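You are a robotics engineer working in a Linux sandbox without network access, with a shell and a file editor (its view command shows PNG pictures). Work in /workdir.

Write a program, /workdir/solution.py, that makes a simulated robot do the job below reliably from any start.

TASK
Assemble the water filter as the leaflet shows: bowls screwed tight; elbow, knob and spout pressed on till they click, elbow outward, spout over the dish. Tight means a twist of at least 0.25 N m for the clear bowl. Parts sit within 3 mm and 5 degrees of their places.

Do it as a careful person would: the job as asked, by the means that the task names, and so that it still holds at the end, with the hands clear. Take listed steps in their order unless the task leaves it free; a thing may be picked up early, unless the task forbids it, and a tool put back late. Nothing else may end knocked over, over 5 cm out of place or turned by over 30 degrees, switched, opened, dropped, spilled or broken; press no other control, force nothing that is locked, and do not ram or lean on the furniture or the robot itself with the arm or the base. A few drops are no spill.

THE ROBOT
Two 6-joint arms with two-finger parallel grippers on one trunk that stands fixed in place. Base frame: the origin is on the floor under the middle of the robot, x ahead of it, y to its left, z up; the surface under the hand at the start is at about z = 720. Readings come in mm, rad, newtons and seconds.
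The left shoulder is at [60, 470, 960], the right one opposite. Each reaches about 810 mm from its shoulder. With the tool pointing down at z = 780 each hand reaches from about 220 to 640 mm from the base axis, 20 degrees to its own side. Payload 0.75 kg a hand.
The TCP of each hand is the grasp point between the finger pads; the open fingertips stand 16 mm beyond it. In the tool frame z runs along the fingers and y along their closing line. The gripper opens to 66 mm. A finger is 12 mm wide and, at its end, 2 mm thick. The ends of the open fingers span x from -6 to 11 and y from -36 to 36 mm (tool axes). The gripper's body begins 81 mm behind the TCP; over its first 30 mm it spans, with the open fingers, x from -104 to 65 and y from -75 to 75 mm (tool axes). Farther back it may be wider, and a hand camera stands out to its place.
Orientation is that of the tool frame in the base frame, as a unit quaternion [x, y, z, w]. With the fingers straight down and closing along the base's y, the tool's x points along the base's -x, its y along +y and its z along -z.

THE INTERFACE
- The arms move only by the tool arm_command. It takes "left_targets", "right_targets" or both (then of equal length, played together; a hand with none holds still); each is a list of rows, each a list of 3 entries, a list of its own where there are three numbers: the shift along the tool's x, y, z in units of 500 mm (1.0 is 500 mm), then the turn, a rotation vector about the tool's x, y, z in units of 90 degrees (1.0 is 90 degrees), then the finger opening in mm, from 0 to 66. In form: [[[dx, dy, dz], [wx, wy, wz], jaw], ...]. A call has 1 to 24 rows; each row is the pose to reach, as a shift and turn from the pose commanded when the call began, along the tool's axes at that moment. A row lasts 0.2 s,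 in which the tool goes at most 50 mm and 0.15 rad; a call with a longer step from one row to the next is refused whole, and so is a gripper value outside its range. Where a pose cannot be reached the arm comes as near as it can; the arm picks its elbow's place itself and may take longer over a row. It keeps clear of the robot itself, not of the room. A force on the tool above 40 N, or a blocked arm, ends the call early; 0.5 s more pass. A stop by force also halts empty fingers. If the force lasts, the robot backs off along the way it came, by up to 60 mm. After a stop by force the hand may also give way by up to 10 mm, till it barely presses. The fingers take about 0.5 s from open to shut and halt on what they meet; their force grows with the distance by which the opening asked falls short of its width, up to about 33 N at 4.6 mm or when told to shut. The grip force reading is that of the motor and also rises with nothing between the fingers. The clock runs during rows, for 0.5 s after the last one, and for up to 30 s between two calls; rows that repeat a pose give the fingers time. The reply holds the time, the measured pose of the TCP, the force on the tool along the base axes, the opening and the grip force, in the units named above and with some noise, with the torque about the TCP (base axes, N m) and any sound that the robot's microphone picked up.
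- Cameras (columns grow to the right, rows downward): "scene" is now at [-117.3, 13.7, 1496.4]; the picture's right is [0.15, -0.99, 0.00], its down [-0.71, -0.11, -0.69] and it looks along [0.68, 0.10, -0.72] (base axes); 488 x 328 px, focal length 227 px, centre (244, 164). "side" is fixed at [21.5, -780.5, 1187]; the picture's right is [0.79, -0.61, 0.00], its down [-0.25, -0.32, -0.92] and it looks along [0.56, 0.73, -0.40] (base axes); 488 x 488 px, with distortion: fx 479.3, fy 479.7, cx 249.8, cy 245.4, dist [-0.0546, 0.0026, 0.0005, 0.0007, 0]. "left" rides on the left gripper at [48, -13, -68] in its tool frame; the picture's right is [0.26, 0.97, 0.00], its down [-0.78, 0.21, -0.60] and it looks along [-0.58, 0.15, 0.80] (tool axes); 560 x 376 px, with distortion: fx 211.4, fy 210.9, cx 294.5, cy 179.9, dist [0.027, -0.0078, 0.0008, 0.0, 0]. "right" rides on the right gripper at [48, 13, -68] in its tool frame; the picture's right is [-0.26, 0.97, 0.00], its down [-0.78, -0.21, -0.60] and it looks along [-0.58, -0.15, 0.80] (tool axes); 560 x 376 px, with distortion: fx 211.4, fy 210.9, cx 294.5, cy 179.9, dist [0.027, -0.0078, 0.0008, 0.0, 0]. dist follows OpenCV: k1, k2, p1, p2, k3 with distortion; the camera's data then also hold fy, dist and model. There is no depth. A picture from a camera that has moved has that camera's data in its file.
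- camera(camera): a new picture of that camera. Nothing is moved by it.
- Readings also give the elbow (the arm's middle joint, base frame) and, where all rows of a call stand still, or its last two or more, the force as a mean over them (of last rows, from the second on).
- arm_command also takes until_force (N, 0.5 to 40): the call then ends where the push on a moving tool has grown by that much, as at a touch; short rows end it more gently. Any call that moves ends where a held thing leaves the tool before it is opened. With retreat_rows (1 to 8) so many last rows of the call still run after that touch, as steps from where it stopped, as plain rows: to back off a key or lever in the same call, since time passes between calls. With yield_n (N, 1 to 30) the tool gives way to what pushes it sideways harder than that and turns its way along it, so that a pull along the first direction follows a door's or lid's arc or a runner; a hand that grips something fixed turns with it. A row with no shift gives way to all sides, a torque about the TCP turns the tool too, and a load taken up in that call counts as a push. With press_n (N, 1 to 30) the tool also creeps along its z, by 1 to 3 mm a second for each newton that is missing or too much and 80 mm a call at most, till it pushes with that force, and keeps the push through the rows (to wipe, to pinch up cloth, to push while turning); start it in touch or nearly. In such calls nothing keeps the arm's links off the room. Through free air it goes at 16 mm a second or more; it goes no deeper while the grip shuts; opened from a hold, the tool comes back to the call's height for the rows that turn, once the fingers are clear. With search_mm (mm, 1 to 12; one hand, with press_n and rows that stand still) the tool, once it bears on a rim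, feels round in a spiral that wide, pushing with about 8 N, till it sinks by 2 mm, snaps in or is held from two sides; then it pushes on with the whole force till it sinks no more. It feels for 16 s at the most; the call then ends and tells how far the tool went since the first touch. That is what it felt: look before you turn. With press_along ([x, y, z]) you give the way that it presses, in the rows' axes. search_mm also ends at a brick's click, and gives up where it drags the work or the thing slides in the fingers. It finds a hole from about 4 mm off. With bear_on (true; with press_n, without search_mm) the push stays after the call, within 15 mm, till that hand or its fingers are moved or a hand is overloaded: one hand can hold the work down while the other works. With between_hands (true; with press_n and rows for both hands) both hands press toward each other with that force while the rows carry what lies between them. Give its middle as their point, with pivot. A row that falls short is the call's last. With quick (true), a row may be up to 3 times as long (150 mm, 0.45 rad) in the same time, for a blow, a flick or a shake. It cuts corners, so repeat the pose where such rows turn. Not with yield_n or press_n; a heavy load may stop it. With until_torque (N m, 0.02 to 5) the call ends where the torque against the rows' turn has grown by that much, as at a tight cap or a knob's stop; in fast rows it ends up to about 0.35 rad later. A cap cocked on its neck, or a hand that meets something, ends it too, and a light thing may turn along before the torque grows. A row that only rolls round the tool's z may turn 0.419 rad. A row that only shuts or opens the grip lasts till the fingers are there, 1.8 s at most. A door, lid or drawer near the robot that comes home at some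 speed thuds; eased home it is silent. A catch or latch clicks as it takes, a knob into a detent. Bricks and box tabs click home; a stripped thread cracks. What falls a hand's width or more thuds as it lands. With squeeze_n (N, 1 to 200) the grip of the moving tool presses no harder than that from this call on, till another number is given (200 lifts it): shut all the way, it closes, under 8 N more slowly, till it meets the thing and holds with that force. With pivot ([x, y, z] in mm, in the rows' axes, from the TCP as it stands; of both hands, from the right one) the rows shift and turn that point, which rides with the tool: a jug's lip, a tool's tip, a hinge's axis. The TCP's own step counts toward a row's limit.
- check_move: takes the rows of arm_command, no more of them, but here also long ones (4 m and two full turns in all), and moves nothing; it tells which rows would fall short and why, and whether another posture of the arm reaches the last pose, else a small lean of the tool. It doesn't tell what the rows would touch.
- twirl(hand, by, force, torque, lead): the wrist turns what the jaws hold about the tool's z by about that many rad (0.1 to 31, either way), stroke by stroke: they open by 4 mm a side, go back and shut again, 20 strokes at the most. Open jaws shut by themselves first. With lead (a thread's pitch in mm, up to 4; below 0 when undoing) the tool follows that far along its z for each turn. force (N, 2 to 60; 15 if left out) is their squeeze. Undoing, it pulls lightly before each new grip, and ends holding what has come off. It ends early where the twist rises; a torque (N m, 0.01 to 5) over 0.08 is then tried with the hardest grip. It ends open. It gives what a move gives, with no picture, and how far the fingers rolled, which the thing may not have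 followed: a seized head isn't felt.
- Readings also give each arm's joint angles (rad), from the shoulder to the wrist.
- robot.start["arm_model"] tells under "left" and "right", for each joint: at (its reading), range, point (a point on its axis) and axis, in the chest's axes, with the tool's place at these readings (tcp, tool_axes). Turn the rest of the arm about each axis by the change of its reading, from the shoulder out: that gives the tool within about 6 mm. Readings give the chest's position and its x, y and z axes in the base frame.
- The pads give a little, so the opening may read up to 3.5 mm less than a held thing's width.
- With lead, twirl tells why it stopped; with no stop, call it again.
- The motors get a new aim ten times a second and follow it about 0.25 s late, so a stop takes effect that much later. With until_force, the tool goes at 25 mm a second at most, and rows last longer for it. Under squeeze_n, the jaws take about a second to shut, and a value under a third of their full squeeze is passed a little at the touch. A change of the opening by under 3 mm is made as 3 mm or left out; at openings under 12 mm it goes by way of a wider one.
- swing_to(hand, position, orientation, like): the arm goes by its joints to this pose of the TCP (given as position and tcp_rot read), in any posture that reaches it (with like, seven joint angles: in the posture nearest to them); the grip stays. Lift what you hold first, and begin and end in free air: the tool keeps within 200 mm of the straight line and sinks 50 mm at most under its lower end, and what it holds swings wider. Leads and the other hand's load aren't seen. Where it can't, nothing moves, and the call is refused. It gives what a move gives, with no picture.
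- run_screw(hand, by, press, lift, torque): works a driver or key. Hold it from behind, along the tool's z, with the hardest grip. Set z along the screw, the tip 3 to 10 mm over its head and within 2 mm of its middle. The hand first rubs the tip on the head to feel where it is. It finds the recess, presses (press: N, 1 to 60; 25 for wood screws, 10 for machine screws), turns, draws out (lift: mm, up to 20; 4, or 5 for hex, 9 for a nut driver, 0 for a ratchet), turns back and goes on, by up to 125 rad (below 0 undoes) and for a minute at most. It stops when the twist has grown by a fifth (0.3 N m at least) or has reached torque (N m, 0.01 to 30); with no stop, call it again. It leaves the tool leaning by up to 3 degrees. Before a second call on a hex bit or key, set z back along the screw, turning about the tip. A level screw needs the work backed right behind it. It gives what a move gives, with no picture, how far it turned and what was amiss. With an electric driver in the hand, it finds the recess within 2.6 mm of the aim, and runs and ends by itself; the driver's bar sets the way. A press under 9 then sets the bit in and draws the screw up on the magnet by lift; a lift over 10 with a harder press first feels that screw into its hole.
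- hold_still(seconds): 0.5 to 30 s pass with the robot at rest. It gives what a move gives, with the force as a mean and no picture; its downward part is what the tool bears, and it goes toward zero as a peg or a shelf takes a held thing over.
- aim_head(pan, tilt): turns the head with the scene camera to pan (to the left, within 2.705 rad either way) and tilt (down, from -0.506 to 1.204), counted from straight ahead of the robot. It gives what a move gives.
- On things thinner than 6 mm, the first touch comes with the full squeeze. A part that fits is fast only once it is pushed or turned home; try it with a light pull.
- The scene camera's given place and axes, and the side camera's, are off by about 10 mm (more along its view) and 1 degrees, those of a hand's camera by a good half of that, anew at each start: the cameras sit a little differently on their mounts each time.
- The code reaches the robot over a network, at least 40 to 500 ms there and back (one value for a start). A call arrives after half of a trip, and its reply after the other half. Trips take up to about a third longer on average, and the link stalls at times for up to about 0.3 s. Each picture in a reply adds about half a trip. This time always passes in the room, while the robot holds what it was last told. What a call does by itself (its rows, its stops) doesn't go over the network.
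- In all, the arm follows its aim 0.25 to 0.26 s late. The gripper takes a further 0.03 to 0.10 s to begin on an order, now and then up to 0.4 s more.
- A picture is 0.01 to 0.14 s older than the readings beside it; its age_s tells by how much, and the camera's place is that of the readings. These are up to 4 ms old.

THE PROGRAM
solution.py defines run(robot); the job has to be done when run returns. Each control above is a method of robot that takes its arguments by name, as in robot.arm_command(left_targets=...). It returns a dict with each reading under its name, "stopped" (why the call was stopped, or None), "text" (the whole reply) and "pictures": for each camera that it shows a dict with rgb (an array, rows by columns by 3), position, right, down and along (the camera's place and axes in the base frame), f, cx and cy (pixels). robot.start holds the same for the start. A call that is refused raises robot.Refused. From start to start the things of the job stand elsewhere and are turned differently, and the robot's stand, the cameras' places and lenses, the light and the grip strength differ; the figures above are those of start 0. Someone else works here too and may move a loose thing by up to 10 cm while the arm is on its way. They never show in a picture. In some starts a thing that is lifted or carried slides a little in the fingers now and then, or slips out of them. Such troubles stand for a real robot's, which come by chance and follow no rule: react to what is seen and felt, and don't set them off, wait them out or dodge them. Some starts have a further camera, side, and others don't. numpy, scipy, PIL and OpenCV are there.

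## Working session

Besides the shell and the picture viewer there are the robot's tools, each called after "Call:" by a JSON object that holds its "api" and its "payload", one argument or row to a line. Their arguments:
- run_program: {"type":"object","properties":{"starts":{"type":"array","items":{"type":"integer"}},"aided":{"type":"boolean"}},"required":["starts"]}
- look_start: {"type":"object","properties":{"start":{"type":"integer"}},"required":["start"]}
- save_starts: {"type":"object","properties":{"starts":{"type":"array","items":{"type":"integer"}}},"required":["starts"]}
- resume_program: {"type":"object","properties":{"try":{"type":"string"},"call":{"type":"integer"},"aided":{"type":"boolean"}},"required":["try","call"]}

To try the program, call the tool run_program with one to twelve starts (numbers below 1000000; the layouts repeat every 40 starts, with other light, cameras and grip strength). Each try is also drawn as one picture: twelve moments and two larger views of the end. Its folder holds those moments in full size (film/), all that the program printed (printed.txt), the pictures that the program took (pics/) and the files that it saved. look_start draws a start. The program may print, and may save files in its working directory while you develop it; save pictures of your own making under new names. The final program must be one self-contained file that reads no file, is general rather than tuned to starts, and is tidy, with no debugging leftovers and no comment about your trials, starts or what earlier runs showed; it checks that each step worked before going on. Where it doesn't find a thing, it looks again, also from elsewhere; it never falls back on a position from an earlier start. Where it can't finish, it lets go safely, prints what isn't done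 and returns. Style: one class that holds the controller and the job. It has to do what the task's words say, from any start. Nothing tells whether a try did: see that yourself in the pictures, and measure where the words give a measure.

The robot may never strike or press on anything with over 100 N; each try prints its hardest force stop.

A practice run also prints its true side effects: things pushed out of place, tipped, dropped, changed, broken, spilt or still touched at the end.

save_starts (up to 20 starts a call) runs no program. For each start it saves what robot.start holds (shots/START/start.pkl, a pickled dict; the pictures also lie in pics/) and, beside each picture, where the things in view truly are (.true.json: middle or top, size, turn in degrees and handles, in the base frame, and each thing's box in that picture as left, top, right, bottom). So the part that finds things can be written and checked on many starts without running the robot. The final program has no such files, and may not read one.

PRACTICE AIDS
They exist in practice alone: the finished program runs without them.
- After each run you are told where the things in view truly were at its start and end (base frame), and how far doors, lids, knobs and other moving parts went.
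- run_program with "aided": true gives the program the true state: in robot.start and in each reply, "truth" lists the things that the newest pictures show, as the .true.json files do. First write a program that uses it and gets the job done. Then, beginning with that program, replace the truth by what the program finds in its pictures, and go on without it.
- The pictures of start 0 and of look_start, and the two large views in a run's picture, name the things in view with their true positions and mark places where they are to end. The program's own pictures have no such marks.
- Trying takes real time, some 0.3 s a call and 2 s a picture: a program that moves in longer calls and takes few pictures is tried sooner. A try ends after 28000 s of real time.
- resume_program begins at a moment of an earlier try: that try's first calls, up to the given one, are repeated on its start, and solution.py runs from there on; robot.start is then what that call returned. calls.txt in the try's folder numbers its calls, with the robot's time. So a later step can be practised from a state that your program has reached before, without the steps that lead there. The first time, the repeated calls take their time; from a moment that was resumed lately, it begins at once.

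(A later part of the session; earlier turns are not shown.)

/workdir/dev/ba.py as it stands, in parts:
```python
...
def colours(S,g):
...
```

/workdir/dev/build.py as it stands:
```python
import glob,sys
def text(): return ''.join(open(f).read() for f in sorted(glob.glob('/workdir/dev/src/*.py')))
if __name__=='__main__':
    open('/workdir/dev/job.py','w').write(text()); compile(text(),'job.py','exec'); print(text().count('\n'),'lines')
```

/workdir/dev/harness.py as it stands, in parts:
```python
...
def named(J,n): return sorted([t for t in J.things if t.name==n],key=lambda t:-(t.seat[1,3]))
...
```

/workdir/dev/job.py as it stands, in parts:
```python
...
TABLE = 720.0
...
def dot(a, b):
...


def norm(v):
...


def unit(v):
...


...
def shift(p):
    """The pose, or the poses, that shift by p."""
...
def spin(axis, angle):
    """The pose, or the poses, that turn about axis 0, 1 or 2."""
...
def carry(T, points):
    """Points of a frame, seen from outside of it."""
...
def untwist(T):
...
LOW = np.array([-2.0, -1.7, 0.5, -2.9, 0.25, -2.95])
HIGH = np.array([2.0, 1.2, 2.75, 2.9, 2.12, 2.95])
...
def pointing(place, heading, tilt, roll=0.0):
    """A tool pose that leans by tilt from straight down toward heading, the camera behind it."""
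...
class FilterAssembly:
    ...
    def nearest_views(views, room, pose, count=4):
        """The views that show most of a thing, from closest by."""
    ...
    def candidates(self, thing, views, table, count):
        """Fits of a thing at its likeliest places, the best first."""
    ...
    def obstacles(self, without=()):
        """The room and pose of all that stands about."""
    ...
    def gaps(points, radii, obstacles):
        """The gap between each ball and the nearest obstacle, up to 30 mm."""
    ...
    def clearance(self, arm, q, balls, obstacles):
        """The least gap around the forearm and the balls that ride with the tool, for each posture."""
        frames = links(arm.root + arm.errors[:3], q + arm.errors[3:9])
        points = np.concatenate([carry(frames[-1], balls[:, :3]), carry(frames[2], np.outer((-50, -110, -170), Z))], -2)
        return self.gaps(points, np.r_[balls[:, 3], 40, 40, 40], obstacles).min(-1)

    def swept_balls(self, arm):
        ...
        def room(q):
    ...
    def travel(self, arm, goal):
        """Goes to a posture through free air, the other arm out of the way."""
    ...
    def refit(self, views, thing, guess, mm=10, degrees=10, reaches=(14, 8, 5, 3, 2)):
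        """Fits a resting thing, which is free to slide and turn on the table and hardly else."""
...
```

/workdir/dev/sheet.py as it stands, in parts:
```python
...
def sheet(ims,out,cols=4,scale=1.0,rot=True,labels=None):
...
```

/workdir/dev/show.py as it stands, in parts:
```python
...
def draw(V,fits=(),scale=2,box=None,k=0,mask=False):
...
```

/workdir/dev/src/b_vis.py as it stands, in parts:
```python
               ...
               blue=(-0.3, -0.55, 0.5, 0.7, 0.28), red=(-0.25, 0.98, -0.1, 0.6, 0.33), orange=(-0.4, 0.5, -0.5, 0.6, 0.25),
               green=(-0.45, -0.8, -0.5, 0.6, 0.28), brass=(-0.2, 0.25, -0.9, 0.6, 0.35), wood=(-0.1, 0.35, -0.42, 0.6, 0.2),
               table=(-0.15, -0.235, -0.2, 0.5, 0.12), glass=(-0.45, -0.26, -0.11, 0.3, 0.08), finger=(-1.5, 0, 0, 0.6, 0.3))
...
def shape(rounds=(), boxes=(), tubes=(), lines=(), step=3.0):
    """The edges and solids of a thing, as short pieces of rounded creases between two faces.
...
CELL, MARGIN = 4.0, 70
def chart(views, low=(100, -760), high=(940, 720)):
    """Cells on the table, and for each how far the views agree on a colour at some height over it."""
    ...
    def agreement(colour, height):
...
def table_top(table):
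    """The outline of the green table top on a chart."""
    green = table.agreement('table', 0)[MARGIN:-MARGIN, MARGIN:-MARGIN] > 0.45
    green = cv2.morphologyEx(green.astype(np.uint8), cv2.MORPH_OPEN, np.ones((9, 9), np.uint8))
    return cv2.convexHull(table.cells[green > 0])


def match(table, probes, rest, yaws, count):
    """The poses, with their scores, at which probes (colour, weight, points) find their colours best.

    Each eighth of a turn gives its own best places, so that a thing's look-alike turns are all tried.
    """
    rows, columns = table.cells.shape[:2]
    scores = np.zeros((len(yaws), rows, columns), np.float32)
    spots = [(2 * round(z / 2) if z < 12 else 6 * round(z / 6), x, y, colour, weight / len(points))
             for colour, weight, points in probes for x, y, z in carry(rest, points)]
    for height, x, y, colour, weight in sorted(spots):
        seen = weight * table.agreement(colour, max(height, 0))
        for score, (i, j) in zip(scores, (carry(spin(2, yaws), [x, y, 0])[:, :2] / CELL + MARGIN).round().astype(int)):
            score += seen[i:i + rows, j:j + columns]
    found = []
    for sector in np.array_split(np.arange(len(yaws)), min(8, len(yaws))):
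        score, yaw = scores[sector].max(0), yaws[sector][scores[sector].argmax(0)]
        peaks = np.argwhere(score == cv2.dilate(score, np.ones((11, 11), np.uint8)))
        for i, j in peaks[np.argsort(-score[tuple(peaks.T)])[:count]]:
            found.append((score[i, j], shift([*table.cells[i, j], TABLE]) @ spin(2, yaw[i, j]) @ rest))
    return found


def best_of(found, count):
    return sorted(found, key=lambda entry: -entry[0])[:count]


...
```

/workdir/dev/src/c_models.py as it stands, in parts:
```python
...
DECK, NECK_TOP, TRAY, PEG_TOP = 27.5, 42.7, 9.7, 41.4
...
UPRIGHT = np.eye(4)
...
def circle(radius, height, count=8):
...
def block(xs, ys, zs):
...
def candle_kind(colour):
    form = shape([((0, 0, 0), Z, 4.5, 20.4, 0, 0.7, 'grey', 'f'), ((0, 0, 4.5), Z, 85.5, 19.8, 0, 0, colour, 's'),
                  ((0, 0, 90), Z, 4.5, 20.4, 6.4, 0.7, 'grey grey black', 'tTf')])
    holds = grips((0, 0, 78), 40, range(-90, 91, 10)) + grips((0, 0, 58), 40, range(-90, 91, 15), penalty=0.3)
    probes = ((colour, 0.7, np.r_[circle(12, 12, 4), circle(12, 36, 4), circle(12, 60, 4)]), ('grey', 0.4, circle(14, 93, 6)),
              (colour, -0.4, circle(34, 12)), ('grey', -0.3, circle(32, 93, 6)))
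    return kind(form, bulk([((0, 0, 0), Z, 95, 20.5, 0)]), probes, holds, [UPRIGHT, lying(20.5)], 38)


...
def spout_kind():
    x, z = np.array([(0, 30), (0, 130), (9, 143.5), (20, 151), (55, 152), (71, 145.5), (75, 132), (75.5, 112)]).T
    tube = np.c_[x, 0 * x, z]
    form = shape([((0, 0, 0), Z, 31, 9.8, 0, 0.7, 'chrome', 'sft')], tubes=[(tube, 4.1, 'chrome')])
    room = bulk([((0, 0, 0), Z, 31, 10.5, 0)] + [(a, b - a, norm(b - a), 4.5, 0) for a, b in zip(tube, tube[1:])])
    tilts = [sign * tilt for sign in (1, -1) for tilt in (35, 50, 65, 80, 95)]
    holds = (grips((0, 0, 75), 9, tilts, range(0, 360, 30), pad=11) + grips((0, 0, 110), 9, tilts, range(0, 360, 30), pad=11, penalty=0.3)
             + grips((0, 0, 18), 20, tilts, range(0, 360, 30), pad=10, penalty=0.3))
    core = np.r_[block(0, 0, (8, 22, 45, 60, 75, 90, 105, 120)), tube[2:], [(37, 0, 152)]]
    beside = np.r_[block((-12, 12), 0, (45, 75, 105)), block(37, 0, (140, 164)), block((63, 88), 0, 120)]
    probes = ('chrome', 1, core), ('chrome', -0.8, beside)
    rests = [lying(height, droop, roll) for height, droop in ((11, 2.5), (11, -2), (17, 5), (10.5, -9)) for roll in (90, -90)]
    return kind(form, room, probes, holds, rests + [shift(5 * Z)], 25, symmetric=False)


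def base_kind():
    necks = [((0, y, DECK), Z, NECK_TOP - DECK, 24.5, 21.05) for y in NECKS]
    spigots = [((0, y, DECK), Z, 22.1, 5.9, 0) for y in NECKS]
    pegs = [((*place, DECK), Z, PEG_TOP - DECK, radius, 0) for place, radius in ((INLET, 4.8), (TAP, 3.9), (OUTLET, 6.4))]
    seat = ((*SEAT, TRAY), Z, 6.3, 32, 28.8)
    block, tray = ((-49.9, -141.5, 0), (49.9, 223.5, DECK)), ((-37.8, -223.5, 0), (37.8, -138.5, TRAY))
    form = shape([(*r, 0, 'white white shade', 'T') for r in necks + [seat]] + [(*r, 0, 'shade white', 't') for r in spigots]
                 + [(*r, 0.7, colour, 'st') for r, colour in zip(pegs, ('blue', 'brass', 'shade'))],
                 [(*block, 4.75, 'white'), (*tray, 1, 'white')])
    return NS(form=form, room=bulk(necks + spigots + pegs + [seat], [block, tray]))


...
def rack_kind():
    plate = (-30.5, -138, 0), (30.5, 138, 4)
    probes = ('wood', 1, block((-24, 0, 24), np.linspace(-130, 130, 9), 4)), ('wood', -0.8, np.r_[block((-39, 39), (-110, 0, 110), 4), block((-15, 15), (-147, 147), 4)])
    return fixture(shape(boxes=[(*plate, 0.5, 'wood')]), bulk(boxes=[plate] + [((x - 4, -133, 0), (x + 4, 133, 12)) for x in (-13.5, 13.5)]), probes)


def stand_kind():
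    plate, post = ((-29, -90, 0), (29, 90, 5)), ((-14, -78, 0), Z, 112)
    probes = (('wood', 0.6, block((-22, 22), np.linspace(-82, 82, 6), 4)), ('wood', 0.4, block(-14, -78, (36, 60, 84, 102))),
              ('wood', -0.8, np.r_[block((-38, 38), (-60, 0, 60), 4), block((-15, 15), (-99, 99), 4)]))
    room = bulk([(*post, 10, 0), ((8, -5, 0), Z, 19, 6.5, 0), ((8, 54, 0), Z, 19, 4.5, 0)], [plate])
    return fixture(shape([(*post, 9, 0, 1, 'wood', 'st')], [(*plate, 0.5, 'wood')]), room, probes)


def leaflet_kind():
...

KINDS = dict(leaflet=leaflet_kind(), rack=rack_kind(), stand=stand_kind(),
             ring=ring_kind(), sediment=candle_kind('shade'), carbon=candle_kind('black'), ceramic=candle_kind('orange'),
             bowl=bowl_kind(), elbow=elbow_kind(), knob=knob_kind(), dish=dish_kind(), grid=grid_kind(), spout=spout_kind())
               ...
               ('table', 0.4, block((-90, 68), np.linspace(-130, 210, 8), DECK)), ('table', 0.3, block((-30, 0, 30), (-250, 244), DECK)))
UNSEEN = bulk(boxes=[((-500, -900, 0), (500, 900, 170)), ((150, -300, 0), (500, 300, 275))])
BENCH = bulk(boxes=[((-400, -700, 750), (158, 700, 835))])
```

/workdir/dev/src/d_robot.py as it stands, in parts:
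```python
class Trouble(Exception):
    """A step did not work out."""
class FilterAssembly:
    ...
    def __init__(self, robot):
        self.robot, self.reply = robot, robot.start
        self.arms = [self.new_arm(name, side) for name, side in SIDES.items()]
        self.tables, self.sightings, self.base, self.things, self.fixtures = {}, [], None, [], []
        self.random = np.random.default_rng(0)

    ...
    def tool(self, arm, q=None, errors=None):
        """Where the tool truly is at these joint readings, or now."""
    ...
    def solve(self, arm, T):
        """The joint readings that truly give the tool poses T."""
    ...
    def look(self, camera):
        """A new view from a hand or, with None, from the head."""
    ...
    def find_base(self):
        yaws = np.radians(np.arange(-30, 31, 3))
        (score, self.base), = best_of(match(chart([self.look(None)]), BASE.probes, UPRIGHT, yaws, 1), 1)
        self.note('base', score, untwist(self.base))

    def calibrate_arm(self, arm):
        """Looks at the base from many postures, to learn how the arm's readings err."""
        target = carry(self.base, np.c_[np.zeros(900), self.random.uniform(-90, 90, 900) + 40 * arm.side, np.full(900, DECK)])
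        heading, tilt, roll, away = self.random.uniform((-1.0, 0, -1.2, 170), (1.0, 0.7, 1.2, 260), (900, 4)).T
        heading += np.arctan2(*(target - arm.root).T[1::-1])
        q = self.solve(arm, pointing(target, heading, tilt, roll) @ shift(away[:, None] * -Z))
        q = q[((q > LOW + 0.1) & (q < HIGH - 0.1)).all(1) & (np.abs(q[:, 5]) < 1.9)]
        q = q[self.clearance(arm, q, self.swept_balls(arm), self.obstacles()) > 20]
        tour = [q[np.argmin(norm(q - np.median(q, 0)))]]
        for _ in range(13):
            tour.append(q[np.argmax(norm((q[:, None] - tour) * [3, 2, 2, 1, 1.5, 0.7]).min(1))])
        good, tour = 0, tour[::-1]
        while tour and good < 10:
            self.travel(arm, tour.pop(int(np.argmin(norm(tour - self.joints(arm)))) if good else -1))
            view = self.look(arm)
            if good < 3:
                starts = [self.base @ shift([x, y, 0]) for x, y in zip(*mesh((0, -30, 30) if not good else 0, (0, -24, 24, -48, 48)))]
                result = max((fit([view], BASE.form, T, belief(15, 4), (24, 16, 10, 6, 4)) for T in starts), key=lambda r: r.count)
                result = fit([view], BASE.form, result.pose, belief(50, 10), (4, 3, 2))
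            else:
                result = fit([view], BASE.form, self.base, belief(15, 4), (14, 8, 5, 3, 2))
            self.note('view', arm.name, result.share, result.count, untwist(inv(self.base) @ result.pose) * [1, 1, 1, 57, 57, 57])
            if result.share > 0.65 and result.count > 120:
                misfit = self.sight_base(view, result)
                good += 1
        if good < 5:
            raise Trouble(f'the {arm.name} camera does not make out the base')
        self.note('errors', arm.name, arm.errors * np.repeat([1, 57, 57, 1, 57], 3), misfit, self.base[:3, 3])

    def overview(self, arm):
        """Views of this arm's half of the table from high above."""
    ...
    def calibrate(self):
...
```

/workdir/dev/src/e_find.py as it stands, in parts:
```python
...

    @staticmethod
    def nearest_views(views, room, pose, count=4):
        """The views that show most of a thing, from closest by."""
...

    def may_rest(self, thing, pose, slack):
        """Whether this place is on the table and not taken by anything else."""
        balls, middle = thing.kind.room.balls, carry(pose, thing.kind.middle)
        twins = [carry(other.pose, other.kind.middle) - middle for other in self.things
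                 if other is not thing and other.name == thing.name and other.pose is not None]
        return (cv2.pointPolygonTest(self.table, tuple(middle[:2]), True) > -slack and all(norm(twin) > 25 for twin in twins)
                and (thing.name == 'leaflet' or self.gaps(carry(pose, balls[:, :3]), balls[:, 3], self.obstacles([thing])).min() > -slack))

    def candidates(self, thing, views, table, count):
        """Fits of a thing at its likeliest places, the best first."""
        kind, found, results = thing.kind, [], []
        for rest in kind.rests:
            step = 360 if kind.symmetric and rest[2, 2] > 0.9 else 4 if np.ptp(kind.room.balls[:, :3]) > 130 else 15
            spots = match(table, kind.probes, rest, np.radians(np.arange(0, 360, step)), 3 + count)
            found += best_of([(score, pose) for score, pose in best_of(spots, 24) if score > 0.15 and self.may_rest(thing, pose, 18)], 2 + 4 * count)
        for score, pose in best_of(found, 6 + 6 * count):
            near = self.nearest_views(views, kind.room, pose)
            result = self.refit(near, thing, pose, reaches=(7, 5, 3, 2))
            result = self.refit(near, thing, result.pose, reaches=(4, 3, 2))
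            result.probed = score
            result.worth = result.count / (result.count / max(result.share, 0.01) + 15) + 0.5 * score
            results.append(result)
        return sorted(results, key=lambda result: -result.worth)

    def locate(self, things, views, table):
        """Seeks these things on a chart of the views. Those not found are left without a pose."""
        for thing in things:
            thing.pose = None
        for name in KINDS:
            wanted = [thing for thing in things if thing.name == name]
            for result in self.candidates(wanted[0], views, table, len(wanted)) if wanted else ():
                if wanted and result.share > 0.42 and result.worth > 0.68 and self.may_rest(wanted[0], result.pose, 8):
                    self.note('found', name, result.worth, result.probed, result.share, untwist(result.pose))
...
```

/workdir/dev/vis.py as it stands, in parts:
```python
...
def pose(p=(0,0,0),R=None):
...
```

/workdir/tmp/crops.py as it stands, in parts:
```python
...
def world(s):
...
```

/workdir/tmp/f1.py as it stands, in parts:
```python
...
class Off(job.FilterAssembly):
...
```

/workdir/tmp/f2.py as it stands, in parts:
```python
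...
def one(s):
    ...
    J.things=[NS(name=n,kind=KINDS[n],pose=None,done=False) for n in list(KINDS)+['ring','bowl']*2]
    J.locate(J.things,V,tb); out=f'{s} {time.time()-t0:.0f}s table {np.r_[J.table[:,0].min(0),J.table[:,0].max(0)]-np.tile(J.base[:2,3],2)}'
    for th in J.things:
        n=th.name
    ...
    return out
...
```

View /workdir/tmp/s.png

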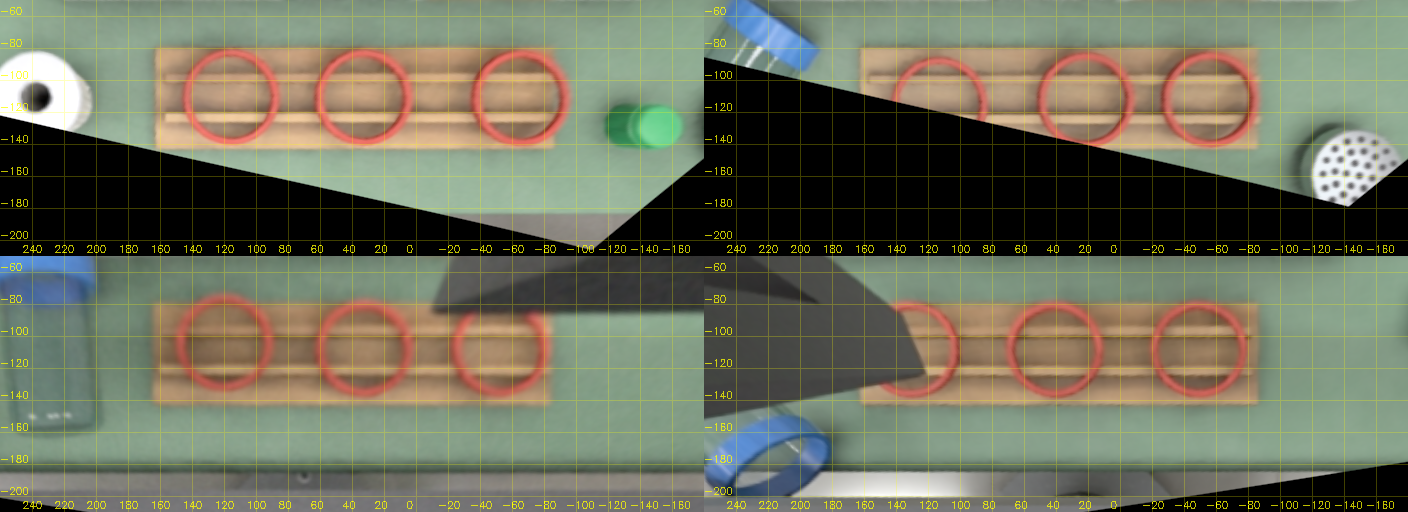

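```bash
cd /workdir; python3 - <<'E'
s=open('dev/src/b_vis.py').read()
i=s.index('def match('); j=s.index('def best_of')
s=s[:i]+'''def match(table, kind, rest, yaws, count, outline=None):
    """The poses, with their scores, at which a thing's probes (colour, weight, points) best find their colours.

    Each eighth of a turn gives its own best places, so that a thing's look-alike turns are all tried.
    """
    rows, columns = table.cells.shape[:2]
    rest, scores = shift(-carry(rest, kind.middle) * [1, 1, 0]) @ rest, np.zeros((len(yaws), rows, columns), np.float32)
    spots = [(2 * round(z / 2) if z < 12 else 6 * round(z / 6), x, y, colour, weight / len(points))
             for colour, weight, points in kind.probes for x, y, z in carry(rest, points)]
    for height, x, y, colour, weight in sorted(spots):
        seen = weight * table.agreement(colour, max(height, 0))
        for score, (i, j) in zip(scores, (carry(spin(2, yaws), [x, y, 0])[:, :2] / CELL + MARGIN).round().astype(int)):
            score += seen[i:i + rows, j:j + columns]
    if outline is not None:
        scores *= inside(outline, table.cells) > 5
    found = []
    for sector in np.array_split(np.arange(len(yaws)), min(8, len(yaws))):
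        score, yaw = scores[sector].max(0), yaws[sector][scores[sector].argmax(0)]
        peaks = np.argwhere((score == cv2.dilate(score, np.ones((11, 11), np.uint8))) & (score > 0.15))
        for i, j in peaks[np.argsort(-score[tuple(peaks.T)])[:count]]:
            found.append((score[i, j], shift([*table.cells[i, j], TABLE]) @ spin(2, yaw[i, j]) @ rest))
    return found


'''+s[j:]
s=s.replace('''    return cv2.convexHull(table.cells[green > 0])
''','''    return cv2.boxPoints(cv2.minAreaRect(table.cells[green > 0]))


def inside(outline, places):
    """How far places lie within a rectangle."""
    inward = unit(np.roll(outline, -1, 0) - outline)
    return dot(places[..., None, :2] - outline, inward).min(-1)
''')
open('dev/src/b_vis.py','w').write(s)
s=open('dev/src/c_models.py').read()
s=s.replace("(-30.5, -138, 0), (30.5, 138, 4)","(-30.5, -124, 0), (30.5, 124, 4)").replace("np.linspace(-130, 130, 9)","np.linspace(-117, 117, 9)").replace("(-147, 147)","(-133, 133)").replace("(-110, 0, 110), 4","(-100, 0, 100), 4").replace("-133, 0), (x + 4, 133, 12)","-120, 0), (x + 4, 120, 12)")
s=s.replace("candle_kind('shade')","candle_kind('grey')").replace("(colour, -0.4, circle(34, 12))","('table', 0.2, circle(32, 0)), (colour, -0.4, circle(34, 12))")
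s=s.replace("[block, tray]))","[block, tray]), middle=np.zeros(3))")
s=s.replace("    block, tray = (","    body, tray = (").replace("[(*block, 4.75","[(*body, 4.75").replace("[block, tray])","[body, tray])")
open('dev/src/c_models.py','w').write(s)
s=open('dev/src/d_robot.py').read()
s=s.replace("BASE.probes, UPRIGHT","BASE, UPRIGHT")
open('dev/src/d_robot.py','w').write(s)
s=open('dev/src/e_find.py').read()
i=s.index('    def may_rest'); j=s.index('    def candidates')
s=s[:i]+'''    def may_rest(self, thing, pose, slack):
        """Whether this place is not taken by anything else."""
        kind = thing.kind
        twins = [carry(other.pose, kind.middle) - carry(pose, kind.middle) for other in self.things
                 if other is not thing and other.name == thing.name and other.pose is not None]
        points = carry(pose, np.r_[kind.room.balls[:, :3], kind.probes[0][2]])
        points[:, 2] = np.maximum(points[:, 2], TABLE)
        return all(norm(twin) > 25 for twin in twins) and self.gaps(points, 0, self.obstacles([thing])).min() > -slack

'''+s[j:]
s=s.replace("match(table, kind.probes, rest, np.radians(np.arange(0, 360, step)), 3 + count)","match(table, kind, rest, np.radians(np.arange(0, 360, step)), 4 + count, self.table)")
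s=s.replace("if score > 0.15 and self.may_rest(thing, pose, 18)]","if self.may_rest(thing, pose, 10)]").replace("result.pose, 8)","result.pose, 5)")
open('dev/src/e_find.py','w').write(s)
E
python3 dev/build.py; cd tmp; sed -i 's/J.table\[:,0\]/J.table/g' f2.py; python3 f2.py
```

```text
1193 lines
49 19s table [-192. -680.  464.  676.] | leaflet 1.62,1.58,0.86 [ 0. -1.  1.] | rack 0.64 [  94. -361.    2. -179.] | stand 0.60 [  96. -326.    2.   -0.] | dish 0.83,0.67,0.51 [-2.  2. -3.] | grid 0.85,0.76,0.49 [-1.  1. -1.]
50 18s table [-187. -678.  501.  678.] | leaflet 1.70,1.61,0.93 [2. 1. 2.] | rack 0.67 [-111.   39.    1.   -1.] | stand 0.77 [  96. -325.    3.   -0.] | dish 0.88,0.62,0.59 [ 1.  1. -2.] | grid 0.84,0.75,0.48 [ 1.  1. -1.] | spout MISSING
58 18s table [-188. -612.  460.  676.] | leaflet 1.77,1.63,0.99 [ 4.  1. -1.] | rack 0.62 [  95. -360.    1.    0.] | stand 0.79 [  96. -326.    1.   -1.] | dish 0.86,0.70,0.52 [-1.  3. -2.] | grid 0.85,0.77,0.49 [-0. -0. -1.]
61 19s table [-190. -680.  462.  664.] | leaflet 1.63,1.59,0.88 [0. 2. 2.] | rack 0.60 [  95. -361.    2. -179.] | stand 0.72 [  95. -325.    3.   -0.] | grid 0.84,0.71,0.50 [ 1.  0. -3.]
71 18s table [-191. -682.  515.  681.] | leaflet 1.68,1.56,0.94 [-0.  2.  2.] | rack 0.62 [  97. -294.    1.  179.] | stand 0.88 [  96. -325.    2.   -0.] | grid 0.80,0.69,0.47 [ 2. -0. -3.]
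40 17s table [-193. -682.  415.  674.] | leaflet 1.72,1.69,0.91 [-2. -4.  3.] | rack 0.70 [-110.   39.    0.    0.] | stand 0.70 [  96. -328.    2.   -0.] | dish 0.88,0.65,0.57 [-3.  0. -1.] | grid 0.81,0.78,0.44 [-1.  1. -2.]
43 18s table [-192. -685.  515.  679.] | leaflet 1.71,1.52,0.98 [ 1. -1.  1.] | rack 0.73 [-111.   39.    1.   -1.] | stand 0.78 [  96. -326.    2.   -0.] | grid 0.81,0.67,0.49 [-2.  2. -1.]
59 17s table [-186. -683.  520.  667.] | leaflet 1.73,1.66,0.93 [1. 3. 2.] | rack 0.74 [-109.   41.    0.    0.] | stand 0.76 [  97. -327.    4.   -0.] | elbow 1.17,0.87,0.77 [ 3. -2. -4.] | dish 0.83,0.66,0.51 [ 4. -0. -1.] | grid 0.85,0.75,0.49 [3. 2. 1.] | spout 1.03,0.65,0.72 [ 7. -1.  1.]
55 18s table [-189. -682.  511.  676.] | leaflet 1.62,1.35,0.99 [ 4.  1. -1.] | rack 0.91 [-112.   39.    1.  179.] | stand 0.84 [  95. -326.    3.   -0.] | grid 0.87,0.79,0.50 [-2.  2. -2.] | spout 1.17,0.75,0.82 [ 1.  1. -5.]
44 18s table [-195. -618.  465.  682.] | leaflet 1.67,1.59,0.90 [3. 4. 1.] | rack 0.61 [  95. -361.    2.    0.] | stand 0.80 [  96. -327.    2.   -1.] | dish 0.82,0.65,0.51 [ 1. -0. -3.] | grid 0.87,0.78,0.50 [ 3. -1. -1.]
78 17s table [-186. -610.  506.  678.] | leaflet 1.76,1.66,0.97 [ 5. -1. -1.] | rack 0.68 [  95. -360.    2.    0.] | stand 0.79 [  95. -326.    2.    1.] | grid 0.86,0.76,0.50 [-0.  1. -0.] | bowl 0.97,0.75,0.61 [-2. 83.  0.]
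69 17s table [-197. -679.  467.  673.] | leaflet 1.65,1.57,0.89 [-1.  4.  2.] | rack 0.66 [-111.   37.    2. -178.] | stand 0.79 [  96. -326.    2.   -0.] | sediment 1.17,0.92,0.73 [-7.  2. -2.] | bowl 1.23,0.88,0.81 [-5.  3. -2.] | grid 0.82,0.69,0.49 [ 3.  1. -1.] | spout 1.19,0.71,0.86 [ 7.  1. -6.] | bowl 1.20,0.97,0.73 [-6.  0. -1.] | bowl 0.91,0.75,0.54 [-7.  4.  1.]
```

```bash
cd /workdir/tmp; cat > f3.py <<'E'
from f1 import *
I=[]
for s,n,k in((78,'bowl',3),(50,'spout',1),(49,'rack',1),(49,'spout',1)):
    V,T=world(s); J=Off(V); tb=chart(V); J.table=table_top(tb); th=NS(name=n,kind=KINDS[n],pose=None)
    print(s,n,[t['c'] for t in T if n in t['name']]); R=J.candidates(th,V,tb,k)
    last=None;c=0
    for r in R:
        if last is not None and norm(r.pose[:3,3]-last)<5: continue
        last=r.pose[:3,3]; c+=1
        if c>2+k: break
        print('  ',round(r.worth,2),round(r.probed,2),round(r.share,2),r.pose[:3,3],r.pose[:3,2])
        if n=='bowl' and r.pose[0,3]<260 or (n=='spout' and s==49 and c==1): I+=[draw(v,[(th.kind.form,r.pose)],2,(150,150))[::-1,::-1] for v in J.nearest_views(V,th.kind.room,r.pose)]
    if s==50:
        for sc,p in best_of(match(tb,th.kind,th.kind.rests[-1],np.radians(np.arange(0,360,4)),4,J.table),3): print('    p',round(sc,2),untwist(p),J.may_rest(th,p,10))
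        p=J.base@shift([104,-330,7])@spin(2,-np.pi/2-.28); r=J.refit(J.nearest_views(V,th.kind.room,p),th,p); print(r.share,untwist(inv(J.base)@r.pose))
        I+=[draw(v,[(th.kind.form,r.pose)],2,(150,150))[::-1,::-1] for v in J.nearest_views(V,th.kind.room,r.pose)]
sheet(I,'/workdir/tmp/s.png',cols=4,scale=1,rot=False,labels=['']*len(I))
E
python3 f3.py
```

```text
78 bowl [array([224.67,  78.44, 748.  ]), array([322.67, 248.44, 769.  ]), array([445.67, 268.44, 748.  ])]
   1.29 0.97 0.83 [444.48 318.32 747.3 ] [ 0.03 -1.   -0.04]
   1.12 0.82 0.73 [322.85 249.72 718.41] [ 0.   -0.01  1.  ]
   0.86 0.75 0.5 [444.97 302.16 746.75] [-0.03  1.    0.03]
   0.85 0.79 0.47 [194.27  40.36 749.51] [ 0.68  0.73 -0.05]
   0.82 0.73 0.46 [444.98 301.83 746.9 ] [-0.03  1.    0.02]
50 spout [array([ 529.96, -411.86,  806.  ])]
   0.62 0.59 0.33 [937.88 486.   737.33] [ 0.04  0.99 -0.1 ]
   0.61 0.59 0.32 [943.26 485.96 730.39] [ 0.02  1.   -0.05]
   0.58 0.56 0.3 [ 941.77 -571.07  729.14] [ 0.03 -1.   -0.01]
    p 0.48 [ 935.22 -706.59  725.     -0.     -0.     -2.44] True
    p 0.48 [ 937.8  -705.12  725.     -0.     -0.     -2.3 ] True
    p 0.44 [ 327.54 -274.21  725.      0.      0.      1.82] True
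0.49022556390977445 [ 114.08 -331.41    6.67    0.07   -0.05   -1.85]
49 rack []
   0.9 0.6 0.64 [ 563.87 -413.47  722.3 ] [-0.02 -0.    1.  ]
   0.88 0.58 0.63 [ 564.2  -345.39  722.4 ] [-0.02  0.01  1.  ]
   0.77 0.6 0.5 [ 563.94 -380.09  722.62] [-0.02 -0.    1.  ]
49 spout [array([ 569.97, -173.34,  734.  ])]
   0.94 0.52 0.7 [609.12 -96.35 731.06] [-0.74 -0.64  0.2 ]
   0.68 0.44 0.47 [604.7  -96.92 735.67] [-0.73 -0.67  0.15]
   0.53 0.44 0.32 [ 515.3  -182.94  739.37] [0.7  0.71 0.1 ]
```

View /workdir/tmp/s.png

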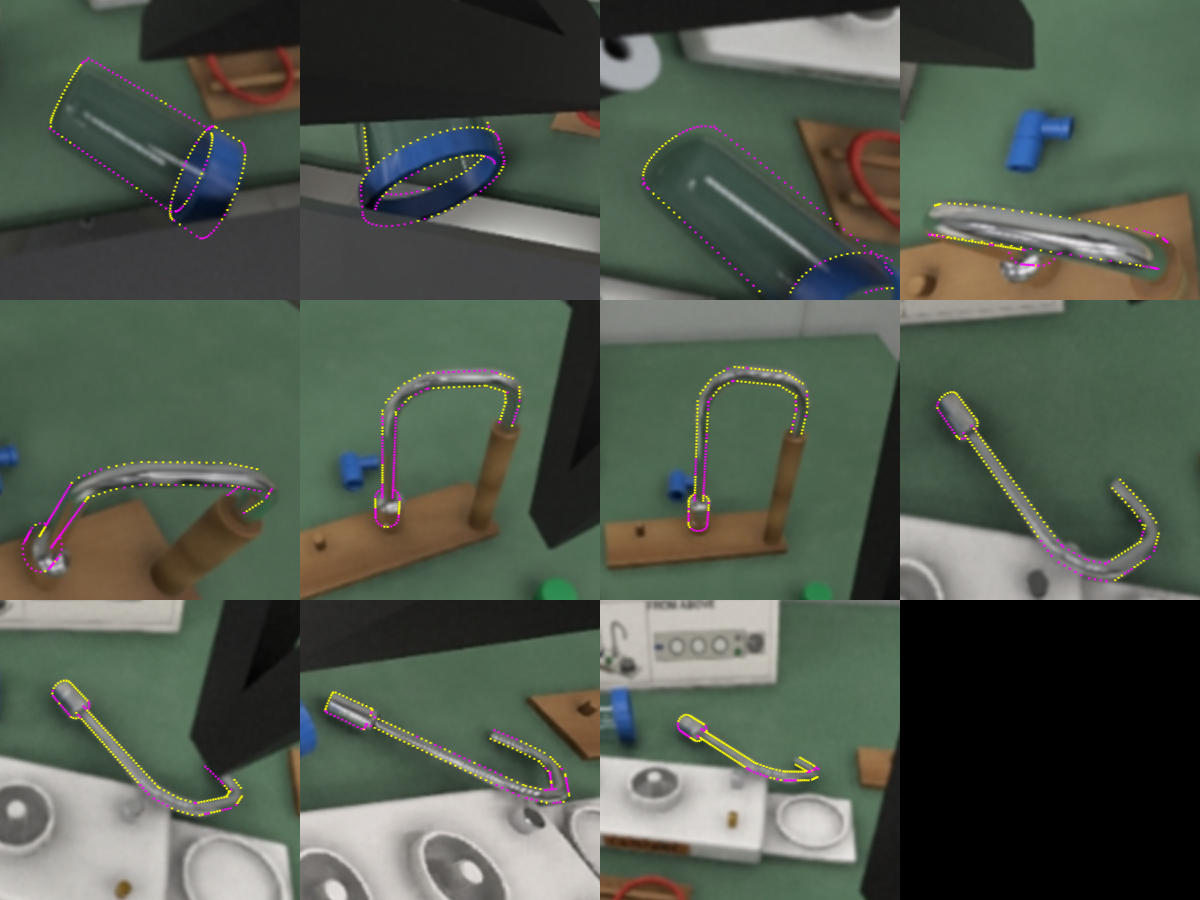

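```bash
cd /workdir; python3 - <<'E'
s=open('dev/src/c_models.py').read()
s=s.replace("leaflet=leaflet_kind(), rack=rack_kind(), stand=stand_kind(),","leaflet=leaflet_kind(), stand=stand_kind(), rack=rack_kind(),")
s=s.replace("(29, 90, 5)), ((-14, -78, 0), Z, 112)","(29, 90, 7)), ((-14, -78, 0), Z, 114)").replace("((8, -5, 0), Z, 19, 6.5, 0), ((8, 54, 0), Z, 19, 4.5, 0)","((8, -5, 0), Z, 21, 6.5, 0), ((8, 54, 0), Z, 21, 4.5, 0)")
s=s.replace("rests + [shift(5 * Z)], 25","rests, 25")
s=s.replace("UNSEEN =","ON_STAND = shift([8, -5, 7]) @ spin(2, np.arctan2(-73, -22))\nUNSEEN =")
open('dev/src/c_models.py','w').write(s)
s=open('dev/src/e_find.py').read()
s=s.replace("""        points = carry(pose, np.r_[kind.room.balls[:, :3], kind.probes[0][2]])
""","""        cores = [foot + axis * length / 2 for foot, axis, length, _, bore in kind.room.rounds if not bore]
        points = carry(pose, np.vstack([kind.room.balls[:, :3], kind.probes[0][2]] + cores))
""")
s=s.replace("""        for score, pose in best_of(found, 6 + 6 * count):
""","""        found = best_of(found, 6 + 6 * count)
        if thing.name == 'spout':
            found += [(0.6, stand.pose @ ON_STAND) for stand in self.named('stand') if stand.pose is not None]
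        for score, pose in found:
""")
s=s.replace('''    @staticmethod
    def nearest_views''','''    def named(self, name):
        return [thing for thing in self.things if thing.name == name]

    @staticmethod
    def nearest_views''')
s+='''
    def viewpoints(self, arm, targets, count, away=(170, 260)):
        """Free and widely differing postures from which the hand's camera sees these targets."""
        targets = targets[self.random.integers(len(targets), size=900)]
        heading, tilt, roll, away = self.random.uniform((-1.0, -0.1, -1.2, away[0]), (1.0, 0.7, 1.2, away[1]), (900, 4)).T
        heading += np.arctan2(*(targets - arm.root).T[1::-1])
        q = self.solve(arm, pointing(targets, heading, tilt, roll) @ shift(away[:, None] * -Z))
        q = q[((q > LOW + 0.1) & (q < HIGH - 0.1)).all(1) & (np.abs(q[:, 5]) < 1.9)]
        q = q[(self.clearance(arm, q, self.swept_balls(arm), self.obstacles()) > 20) & (self.tool(arm, q)[:, 2, 3] > TABLE + 140)]
        tour = [q[np.argmin(norm(q - np.median(q, 0)))]] if len(q) else []
        while 0 < len(tour) < count:
            tour.append(q[np.argmax(norm((q[:, None] - tour) * [3, 2, 2, 1, 1.5, 0.7]).min(1))])
        return tour

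    def views_of(self, place, count, scatter=0.0, away=(170, 260)):
        """Views of a place by the hand on its side."""
        arm = min(self.arms, key=lambda arm: norm(arm.root - place))
        arm.jaw, views = 66.0, []
        for q in self.viewpoints(arm, place + circle(scatter, 0), count, away):
            self.travel(arm, q)
            views.append(self.look(arm))
        return views

    def survey(self, things, views=None):
        """Seeks these things on the whole table."""
        for _ in range(3):
            views = views or [view for arm in self.arms for view in self.overview(arm)]
            table = chart(views)
            self.table = table_top(table) if self.table is None else self.table
            self.locate(things, views, table)
            things, views = [thing for thing in things if thing.pose is None], None
            if not things:
                return

    def seek(self, thing):
        """Finds a thing again that is no longer where it was, close by or else anywhere."""
        if thing.pose is not None:
            place = np.r_[carry(thing.pose, thing.kind.middle)[:2], TABLE + 20]
            views = self.views_of(place, 4, 50, (200, 280))
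            self.locate([thing], views, chart(views, place[:2] - 240, place[:2] + 240))
        if thing.pose is None:
            self.survey([thing])
        if thing.pose is None:
            raise Trouble(f'the {thing.name} is nowhere to be seen')
'''
open('dev/src/e_find.py','w').write(s)
s=open('dev/src/d_robot.py').read()
i=s.index("        target = carry(self.base, np.c_[np.zeros(900)"); j=s.index("        while tour and good < 10")
s=s[:i]+'''        targets = carry(self.base, block(0, np.arange(-90, 91, 10) + 40 * arm.side, DECK))
        good, tour = 0, self.viewpoints(arm, targets, 14)[::-1]
'''+s[j:]
s=s.replace("        self.random = np","        self.table = None\n        self.random = np")
open('dev/src/d_robot.py','w').write(s)
s=open('dev/src/g_handle.py').read()
s+='''
    # ------------------------------------------------------------ the job

    def prepare(self):
        views = self.calibrate()
        self.things = [NS(name=name, kind=KINDS[name], pose=None, seat=None, done=False) for name in [*KINDS] + 2 * ['ring', 'bowl']]
        self.survey(self.things, views)
        self.fixtures = []
'''
open('dev/src/g_handle.py','w').write(s)
E
python3 dev/build.py; cd tmp;  python3 f2.py | sed 's/table \[[^]]*\]//; s/| leaflet[^|]*//; s/| grid[^|]*//'
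```

```text
1246 lines
49 16s  | stand 0.70 [  95. -326.    1.   -0.] | rack MISSING | dish 0.83,0.67,0.51 [-2.  2. -3.] 
50 16s  | stand 0.78 [  96. -325.    1.   -0.] | rack 0.67 [-111.   39.    1.   -1.] | dish 0.88,0.62,0.59 [ 1.  1. -2.] | spout 0.76,0.60,0.47 [ 0.  3. -2.]
58 16s  | stand 0.86 [  95. -326.    2.   -0.] | rack MISSING | dish 0.86,0.70,0.52 [-1.  3. -2.] 
61 17s  | stand 0.76 [  96. -326.    0.   -0.] | rack 0.51 [  96. -300.    0.   -0.] 
71 17s  | stand 0.87 [  96. -325.    1.   -0.] | rack 0.64 [-112.   38.    0.  179.] 
40 17s  | stand 0.70 [  96. -328.    0.   -0.] | rack 0.70 [-110.   39.    0.    0.] | dish 0.88,0.65,0.57 [-3.  0. -1.] 
43 18s  | stand 0.80 [  95. -326.    1.   -0.] | rack 0.73 [-111.   39.    1.   -1.] 
59 17s  | stand 0.77 [  96. -327.    4.   -0.] | rack 0.74 [-109.   41.    0.    0.] | elbow 1.17,0.87,0.77 [ 3. -2. -4.] | dish 0.83,0.66,0.51 [ 4. -0. -1.] | spout 1.04,0.65,0.73 [ 7. -1.  1.]
55 17s  | stand 0.84 [  95. -326.    1.   -0.] | rack 0.91 [-112.   39.    1.  179.] 
44 16s  | stand 0.85 [  95. -327.    2.   -0.] | rack MISSING | dish 0.82,0.65,0.51 [ 1. -0. -3.] 
78 16s  | stand 0.84 [  96. -326.    0.    0.] | rack MISSING | bowl 0.85,0.79,0.47 [ 3. -2. -1.]
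69 17s  | stand 0.79 [  95. -326.    1.   -0.] | rack 0.66 [-111.   37.    2. -178.] | sediment 1.17,0.92,0.73 [-7.  2. -2.] | bowl 1.23,0.88,0.81 [-5.  3. -2.] | spout 1.19,0.71,0.86 [ 7.  1. -6.] | bowl 1.20,0.97,0.73 [-6.  0. -1.] | bowl 0.91,0.75,0.54 [-7.  4.  1.]
```

```bash
cd /workdir/tmp; cat > f3.py <<'E'
from f1 import *
I=[]
for s in(49,58,78):
    V,T=world(s); J=Off(V); tb=chart(V); J.table=table_top(tb); th=NS(name='rack',kind=KINDS['rack'],pose=None)
    for sc,p in best_of(match(tb,th.kind,th.kind.rests[-1],np.radians(np.arange(0,360,4)),5,J.table),24)[::3]: print('    p',round(sc,2),untwist(inv(J.base)@p),J.may_rest(th,p,10))
    p=J.base@shift([-111,39,0]); N=J.nearest_views(V,th.kind.room,p); r=J.refit(N,th,p); print(r.share,untwist(inv(J.base)@r.pose))
    I+=[draw(v,[(th.kind.form,r.pose)],1,(330,200))[::-1,::-1] for v in N]
sheet(I,'/workdir/tmp/s.png',cols=4,scale=1,rot=False,labels=['']*len(I))
E
python3 f3.py
```

```text
    p 0.6 [  98.4  -355.01    0.     -0.     -0.     -3.13] True
    p 0.6 [  98.21 -327.01    0.     -0.     -0.     -3.13] True
    p 0.55 [  94.21 -327.04    0.     -0.     -0.     -3.07] True
    p 0.54 [-112.24   39.59    0.      0.      0.      0.01] True
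    p 0.52 [  98.03 -299.01    0.      0.      0.     -0.06] True
    p 0.44 [-116.45   71.57    0.     -0.     -0.     -3.13] True
    p 0.41 [-108.05   11.62    0.     -0.     -0.     -3.07] True
    p 0.24 [ 158.19 -322.61    0.      0.      0.      0.98] True
0.5657894736842105 [-112.35   37.5     2.14    0.     -0.01    0.  ]
    p 0.59 [  95.92 -356.38    0.      0.      0.      0.  ] True
    p 0.56 [  99.93 -360.38    0.     -0.     -0.     -3.07] True
    p 0.56 [  95.88 -300.38    0.      0.      0.      0.  ] True
    p 0.53 [-108.39   35.46    0.      0.      0.      0.  ] True
    p 0.48 [-112.39   35.45    0.      0.      0.     -0.07] True
    p 0.44 [-108.39   35.46    0.     -0.     -0.     -3.07] True
    p 0.37 [-108.44   95.46    0.     -0.     -0.     -3.14] True
    p 0.27 [ 103.95 -392.37    0.      0.      0.      0.84] True
0.5625 [-112.63   38.07    1.19    0.01   -0.01   -0.  ]
    p 0.6 [  95.04 -354.25    0.      0.      0.      0.  ] True
    p 0.57 [  94.99 -326.25    0.     -0.     -0.     -3.14] True
    p 0.53 [  91.05 -358.26    0.      0.      0.     -0.07] True
    p 0.49 [-113.75   41.34    0.      0.      0.      0.  ] True
    p 0.44 [-113.68    5.34    0.      0.      0.      0.  ] True
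    p 0.41 [-117.81   73.33    0.      0.      0.      0.  ] True
    p 0.38 [-105.68    9.35    0.      0.      0.     -0.14] True
    p 0.24 [ 103.12 -390.23    0.      0.      0.      0.84] True
0.6987951807228916 [-109.67   37.58   -0.      0.     -0.      0.  ]
```

View /workdir/tmp/s.png

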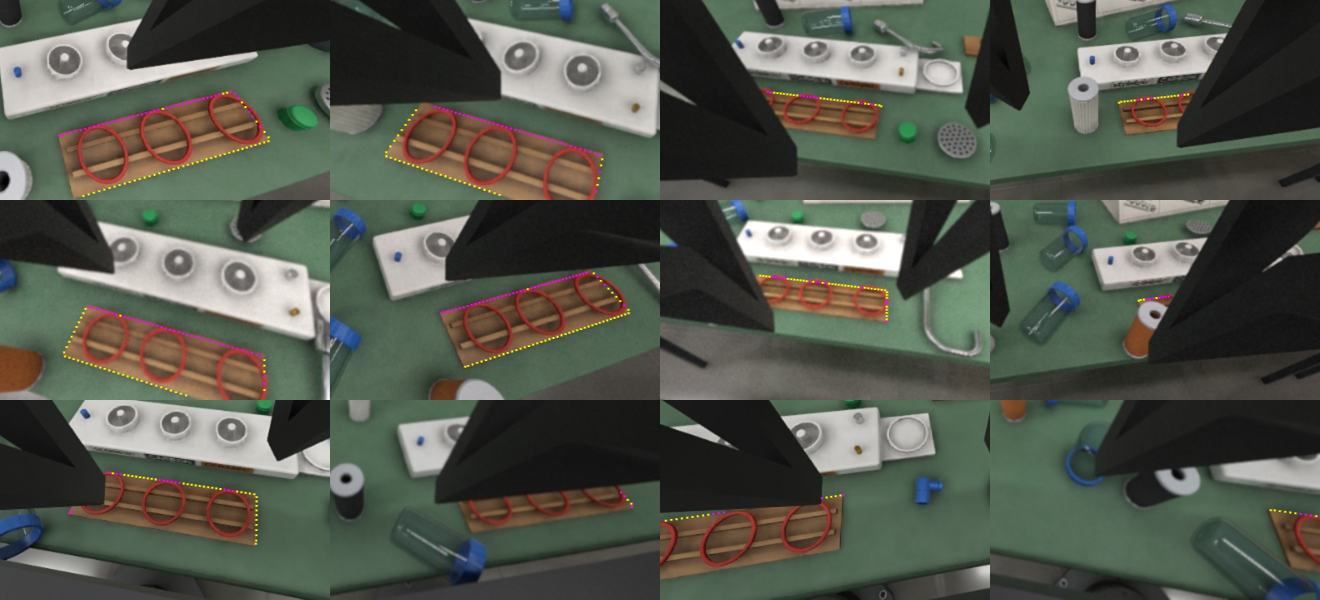

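```bash
cd /workdir; python3 - <<'E'
s=open('dev/src/e_find.py').read()
i=s.index("        twins = ["); j=s.index("        cores =")
s=s[:i]+'''        for other in self.things:
            if other is not thing and other.pose is not None:
                apart = 100 if {thing.name, other.name} == {'rack', 'stand'} else 25 * (other.name == thing.name)
                if norm(carry(other.pose, other.kind.middle) - carry(pose, kind.middle)) < apart:
                    return False
'''+s[j:]
s=s.replace("return all(norm(twin) > 25 for twin in twins) and self.gaps","return self.gaps")
s=s.replace("in best_of(spots, 24) if","in best_of(spots, 32) if")
open('dev/src/e_find.py','w').write(s)
s=open('dev/src/c_models.py').read()
s=s.replace("probes = ('wood', 1, block((-24, 0, 24), np.linspace(-117, 117, 9), 4)), ('wood', -0.8, np.r_[block((-39, 39), (-100, 0, 100), 4), block((-15, 15), (-133, 133), 4)])",
"""probes = (('wood', 0.7, block((-24, 24), np.linspace(-117, 117, 9), 4)), ('wood', 0.7, block((-24, 0, 24), (-117, 117), 4)),
              ('wood', -0.8, np.r_[block((-39, 39), (-100, 0, 100), 4), block((-15, 15), (-133, 133), 4)]))""")
s=s.replace("wood=(-0.1,","wood=(-0.25,")
open('dev/src/c_models.py','w').write(s)
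s=open('dev/src/b_vis.py').read()
s=s.replace("wood=(-0.1,","wood=(-0.25,")
open('dev/src/b_vis.py','w').write(s)
E
python3 dev/build.py; cd tmp;  python3 f2.py | sed 's/table \[[^]]*\]//; s/| leaflet[^|]*//; s/| grid[^|]*//' | cut -c1-130
```

```text
1250 lines
49 16s  | stand 0.73 [  95. -326.    1.   -0.] | rack 0.61 [-111.   37.    2.    1.] | dish 0.83,0.67,0.51 [-2.  2. -3.] 
50 17s  | stand 0.79 [  96. -325.    2.   -0.] | rack 0.67 [-111.   39.    1.   -1.] | dish 0.88,0.62,0.59 [ 1.  1. -2.] | spout 0
58 16s  | stand 0.89 [  95. -326.    2.   -0.] | rack 0.55 [-113.   38.    2.  179.] | dish 0.86,0.70,0.52 [-1.  3. -2.] 
61 16s  | stand 0.81 [  96. -326.    0.   -0.] | rack 0.60 [-112.   39.    2.    0.] 
71 20s  | stand 0.88 [  96. -325.    1.   -0.] | rack 0.64 [-112.   38.    0.  179.] 
40 19s  | stand 0.74 [  96. -328.    0.   -0.] | rack 0.72 [-110.   39.    0.    0.] | dish 0.88,0.65,0.57 [-3.  0. -1.] 
43 20s  | stand 0.80 [  95. -326.    1.   -0.] | rack 0.74 [-111.   39.    1.  178.] 
59 19s  | stand 0.81 [  96. -327.    4.   -0.] | rack 0.74 [-109.   41.    0. -179.] | elbow 1.17,0.87,0.77 [ 3. -2. -4.] | dish 0
55 19s  | stand 0.88 [  95. -326.    1.   -0.] | rack 0.69 [-110.   41.    1.   -1.] 
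44 19s  | stand 0.89 [  96. -327.    2.   -0.] | rack 0.67 [-110.   38.    1.    0.] | dish 0.82,0.65,0.51 [ 1. -0. -3.] 
78 18s  | stand 0.89 [  96. -326.    0.    0.] | rack 0.71 [-110.   38.    0.    0.] | bowl 0.85,0.79,0.47 [ 3. -2. -1.]
69 19s  | stand 0.79 [  95. -326.    1.   -0.] | rack 0.66 [-110.   37.    1.    0.] | sediment 1.17,0.92,0.73 [-7.  2. -2.] | bow
```

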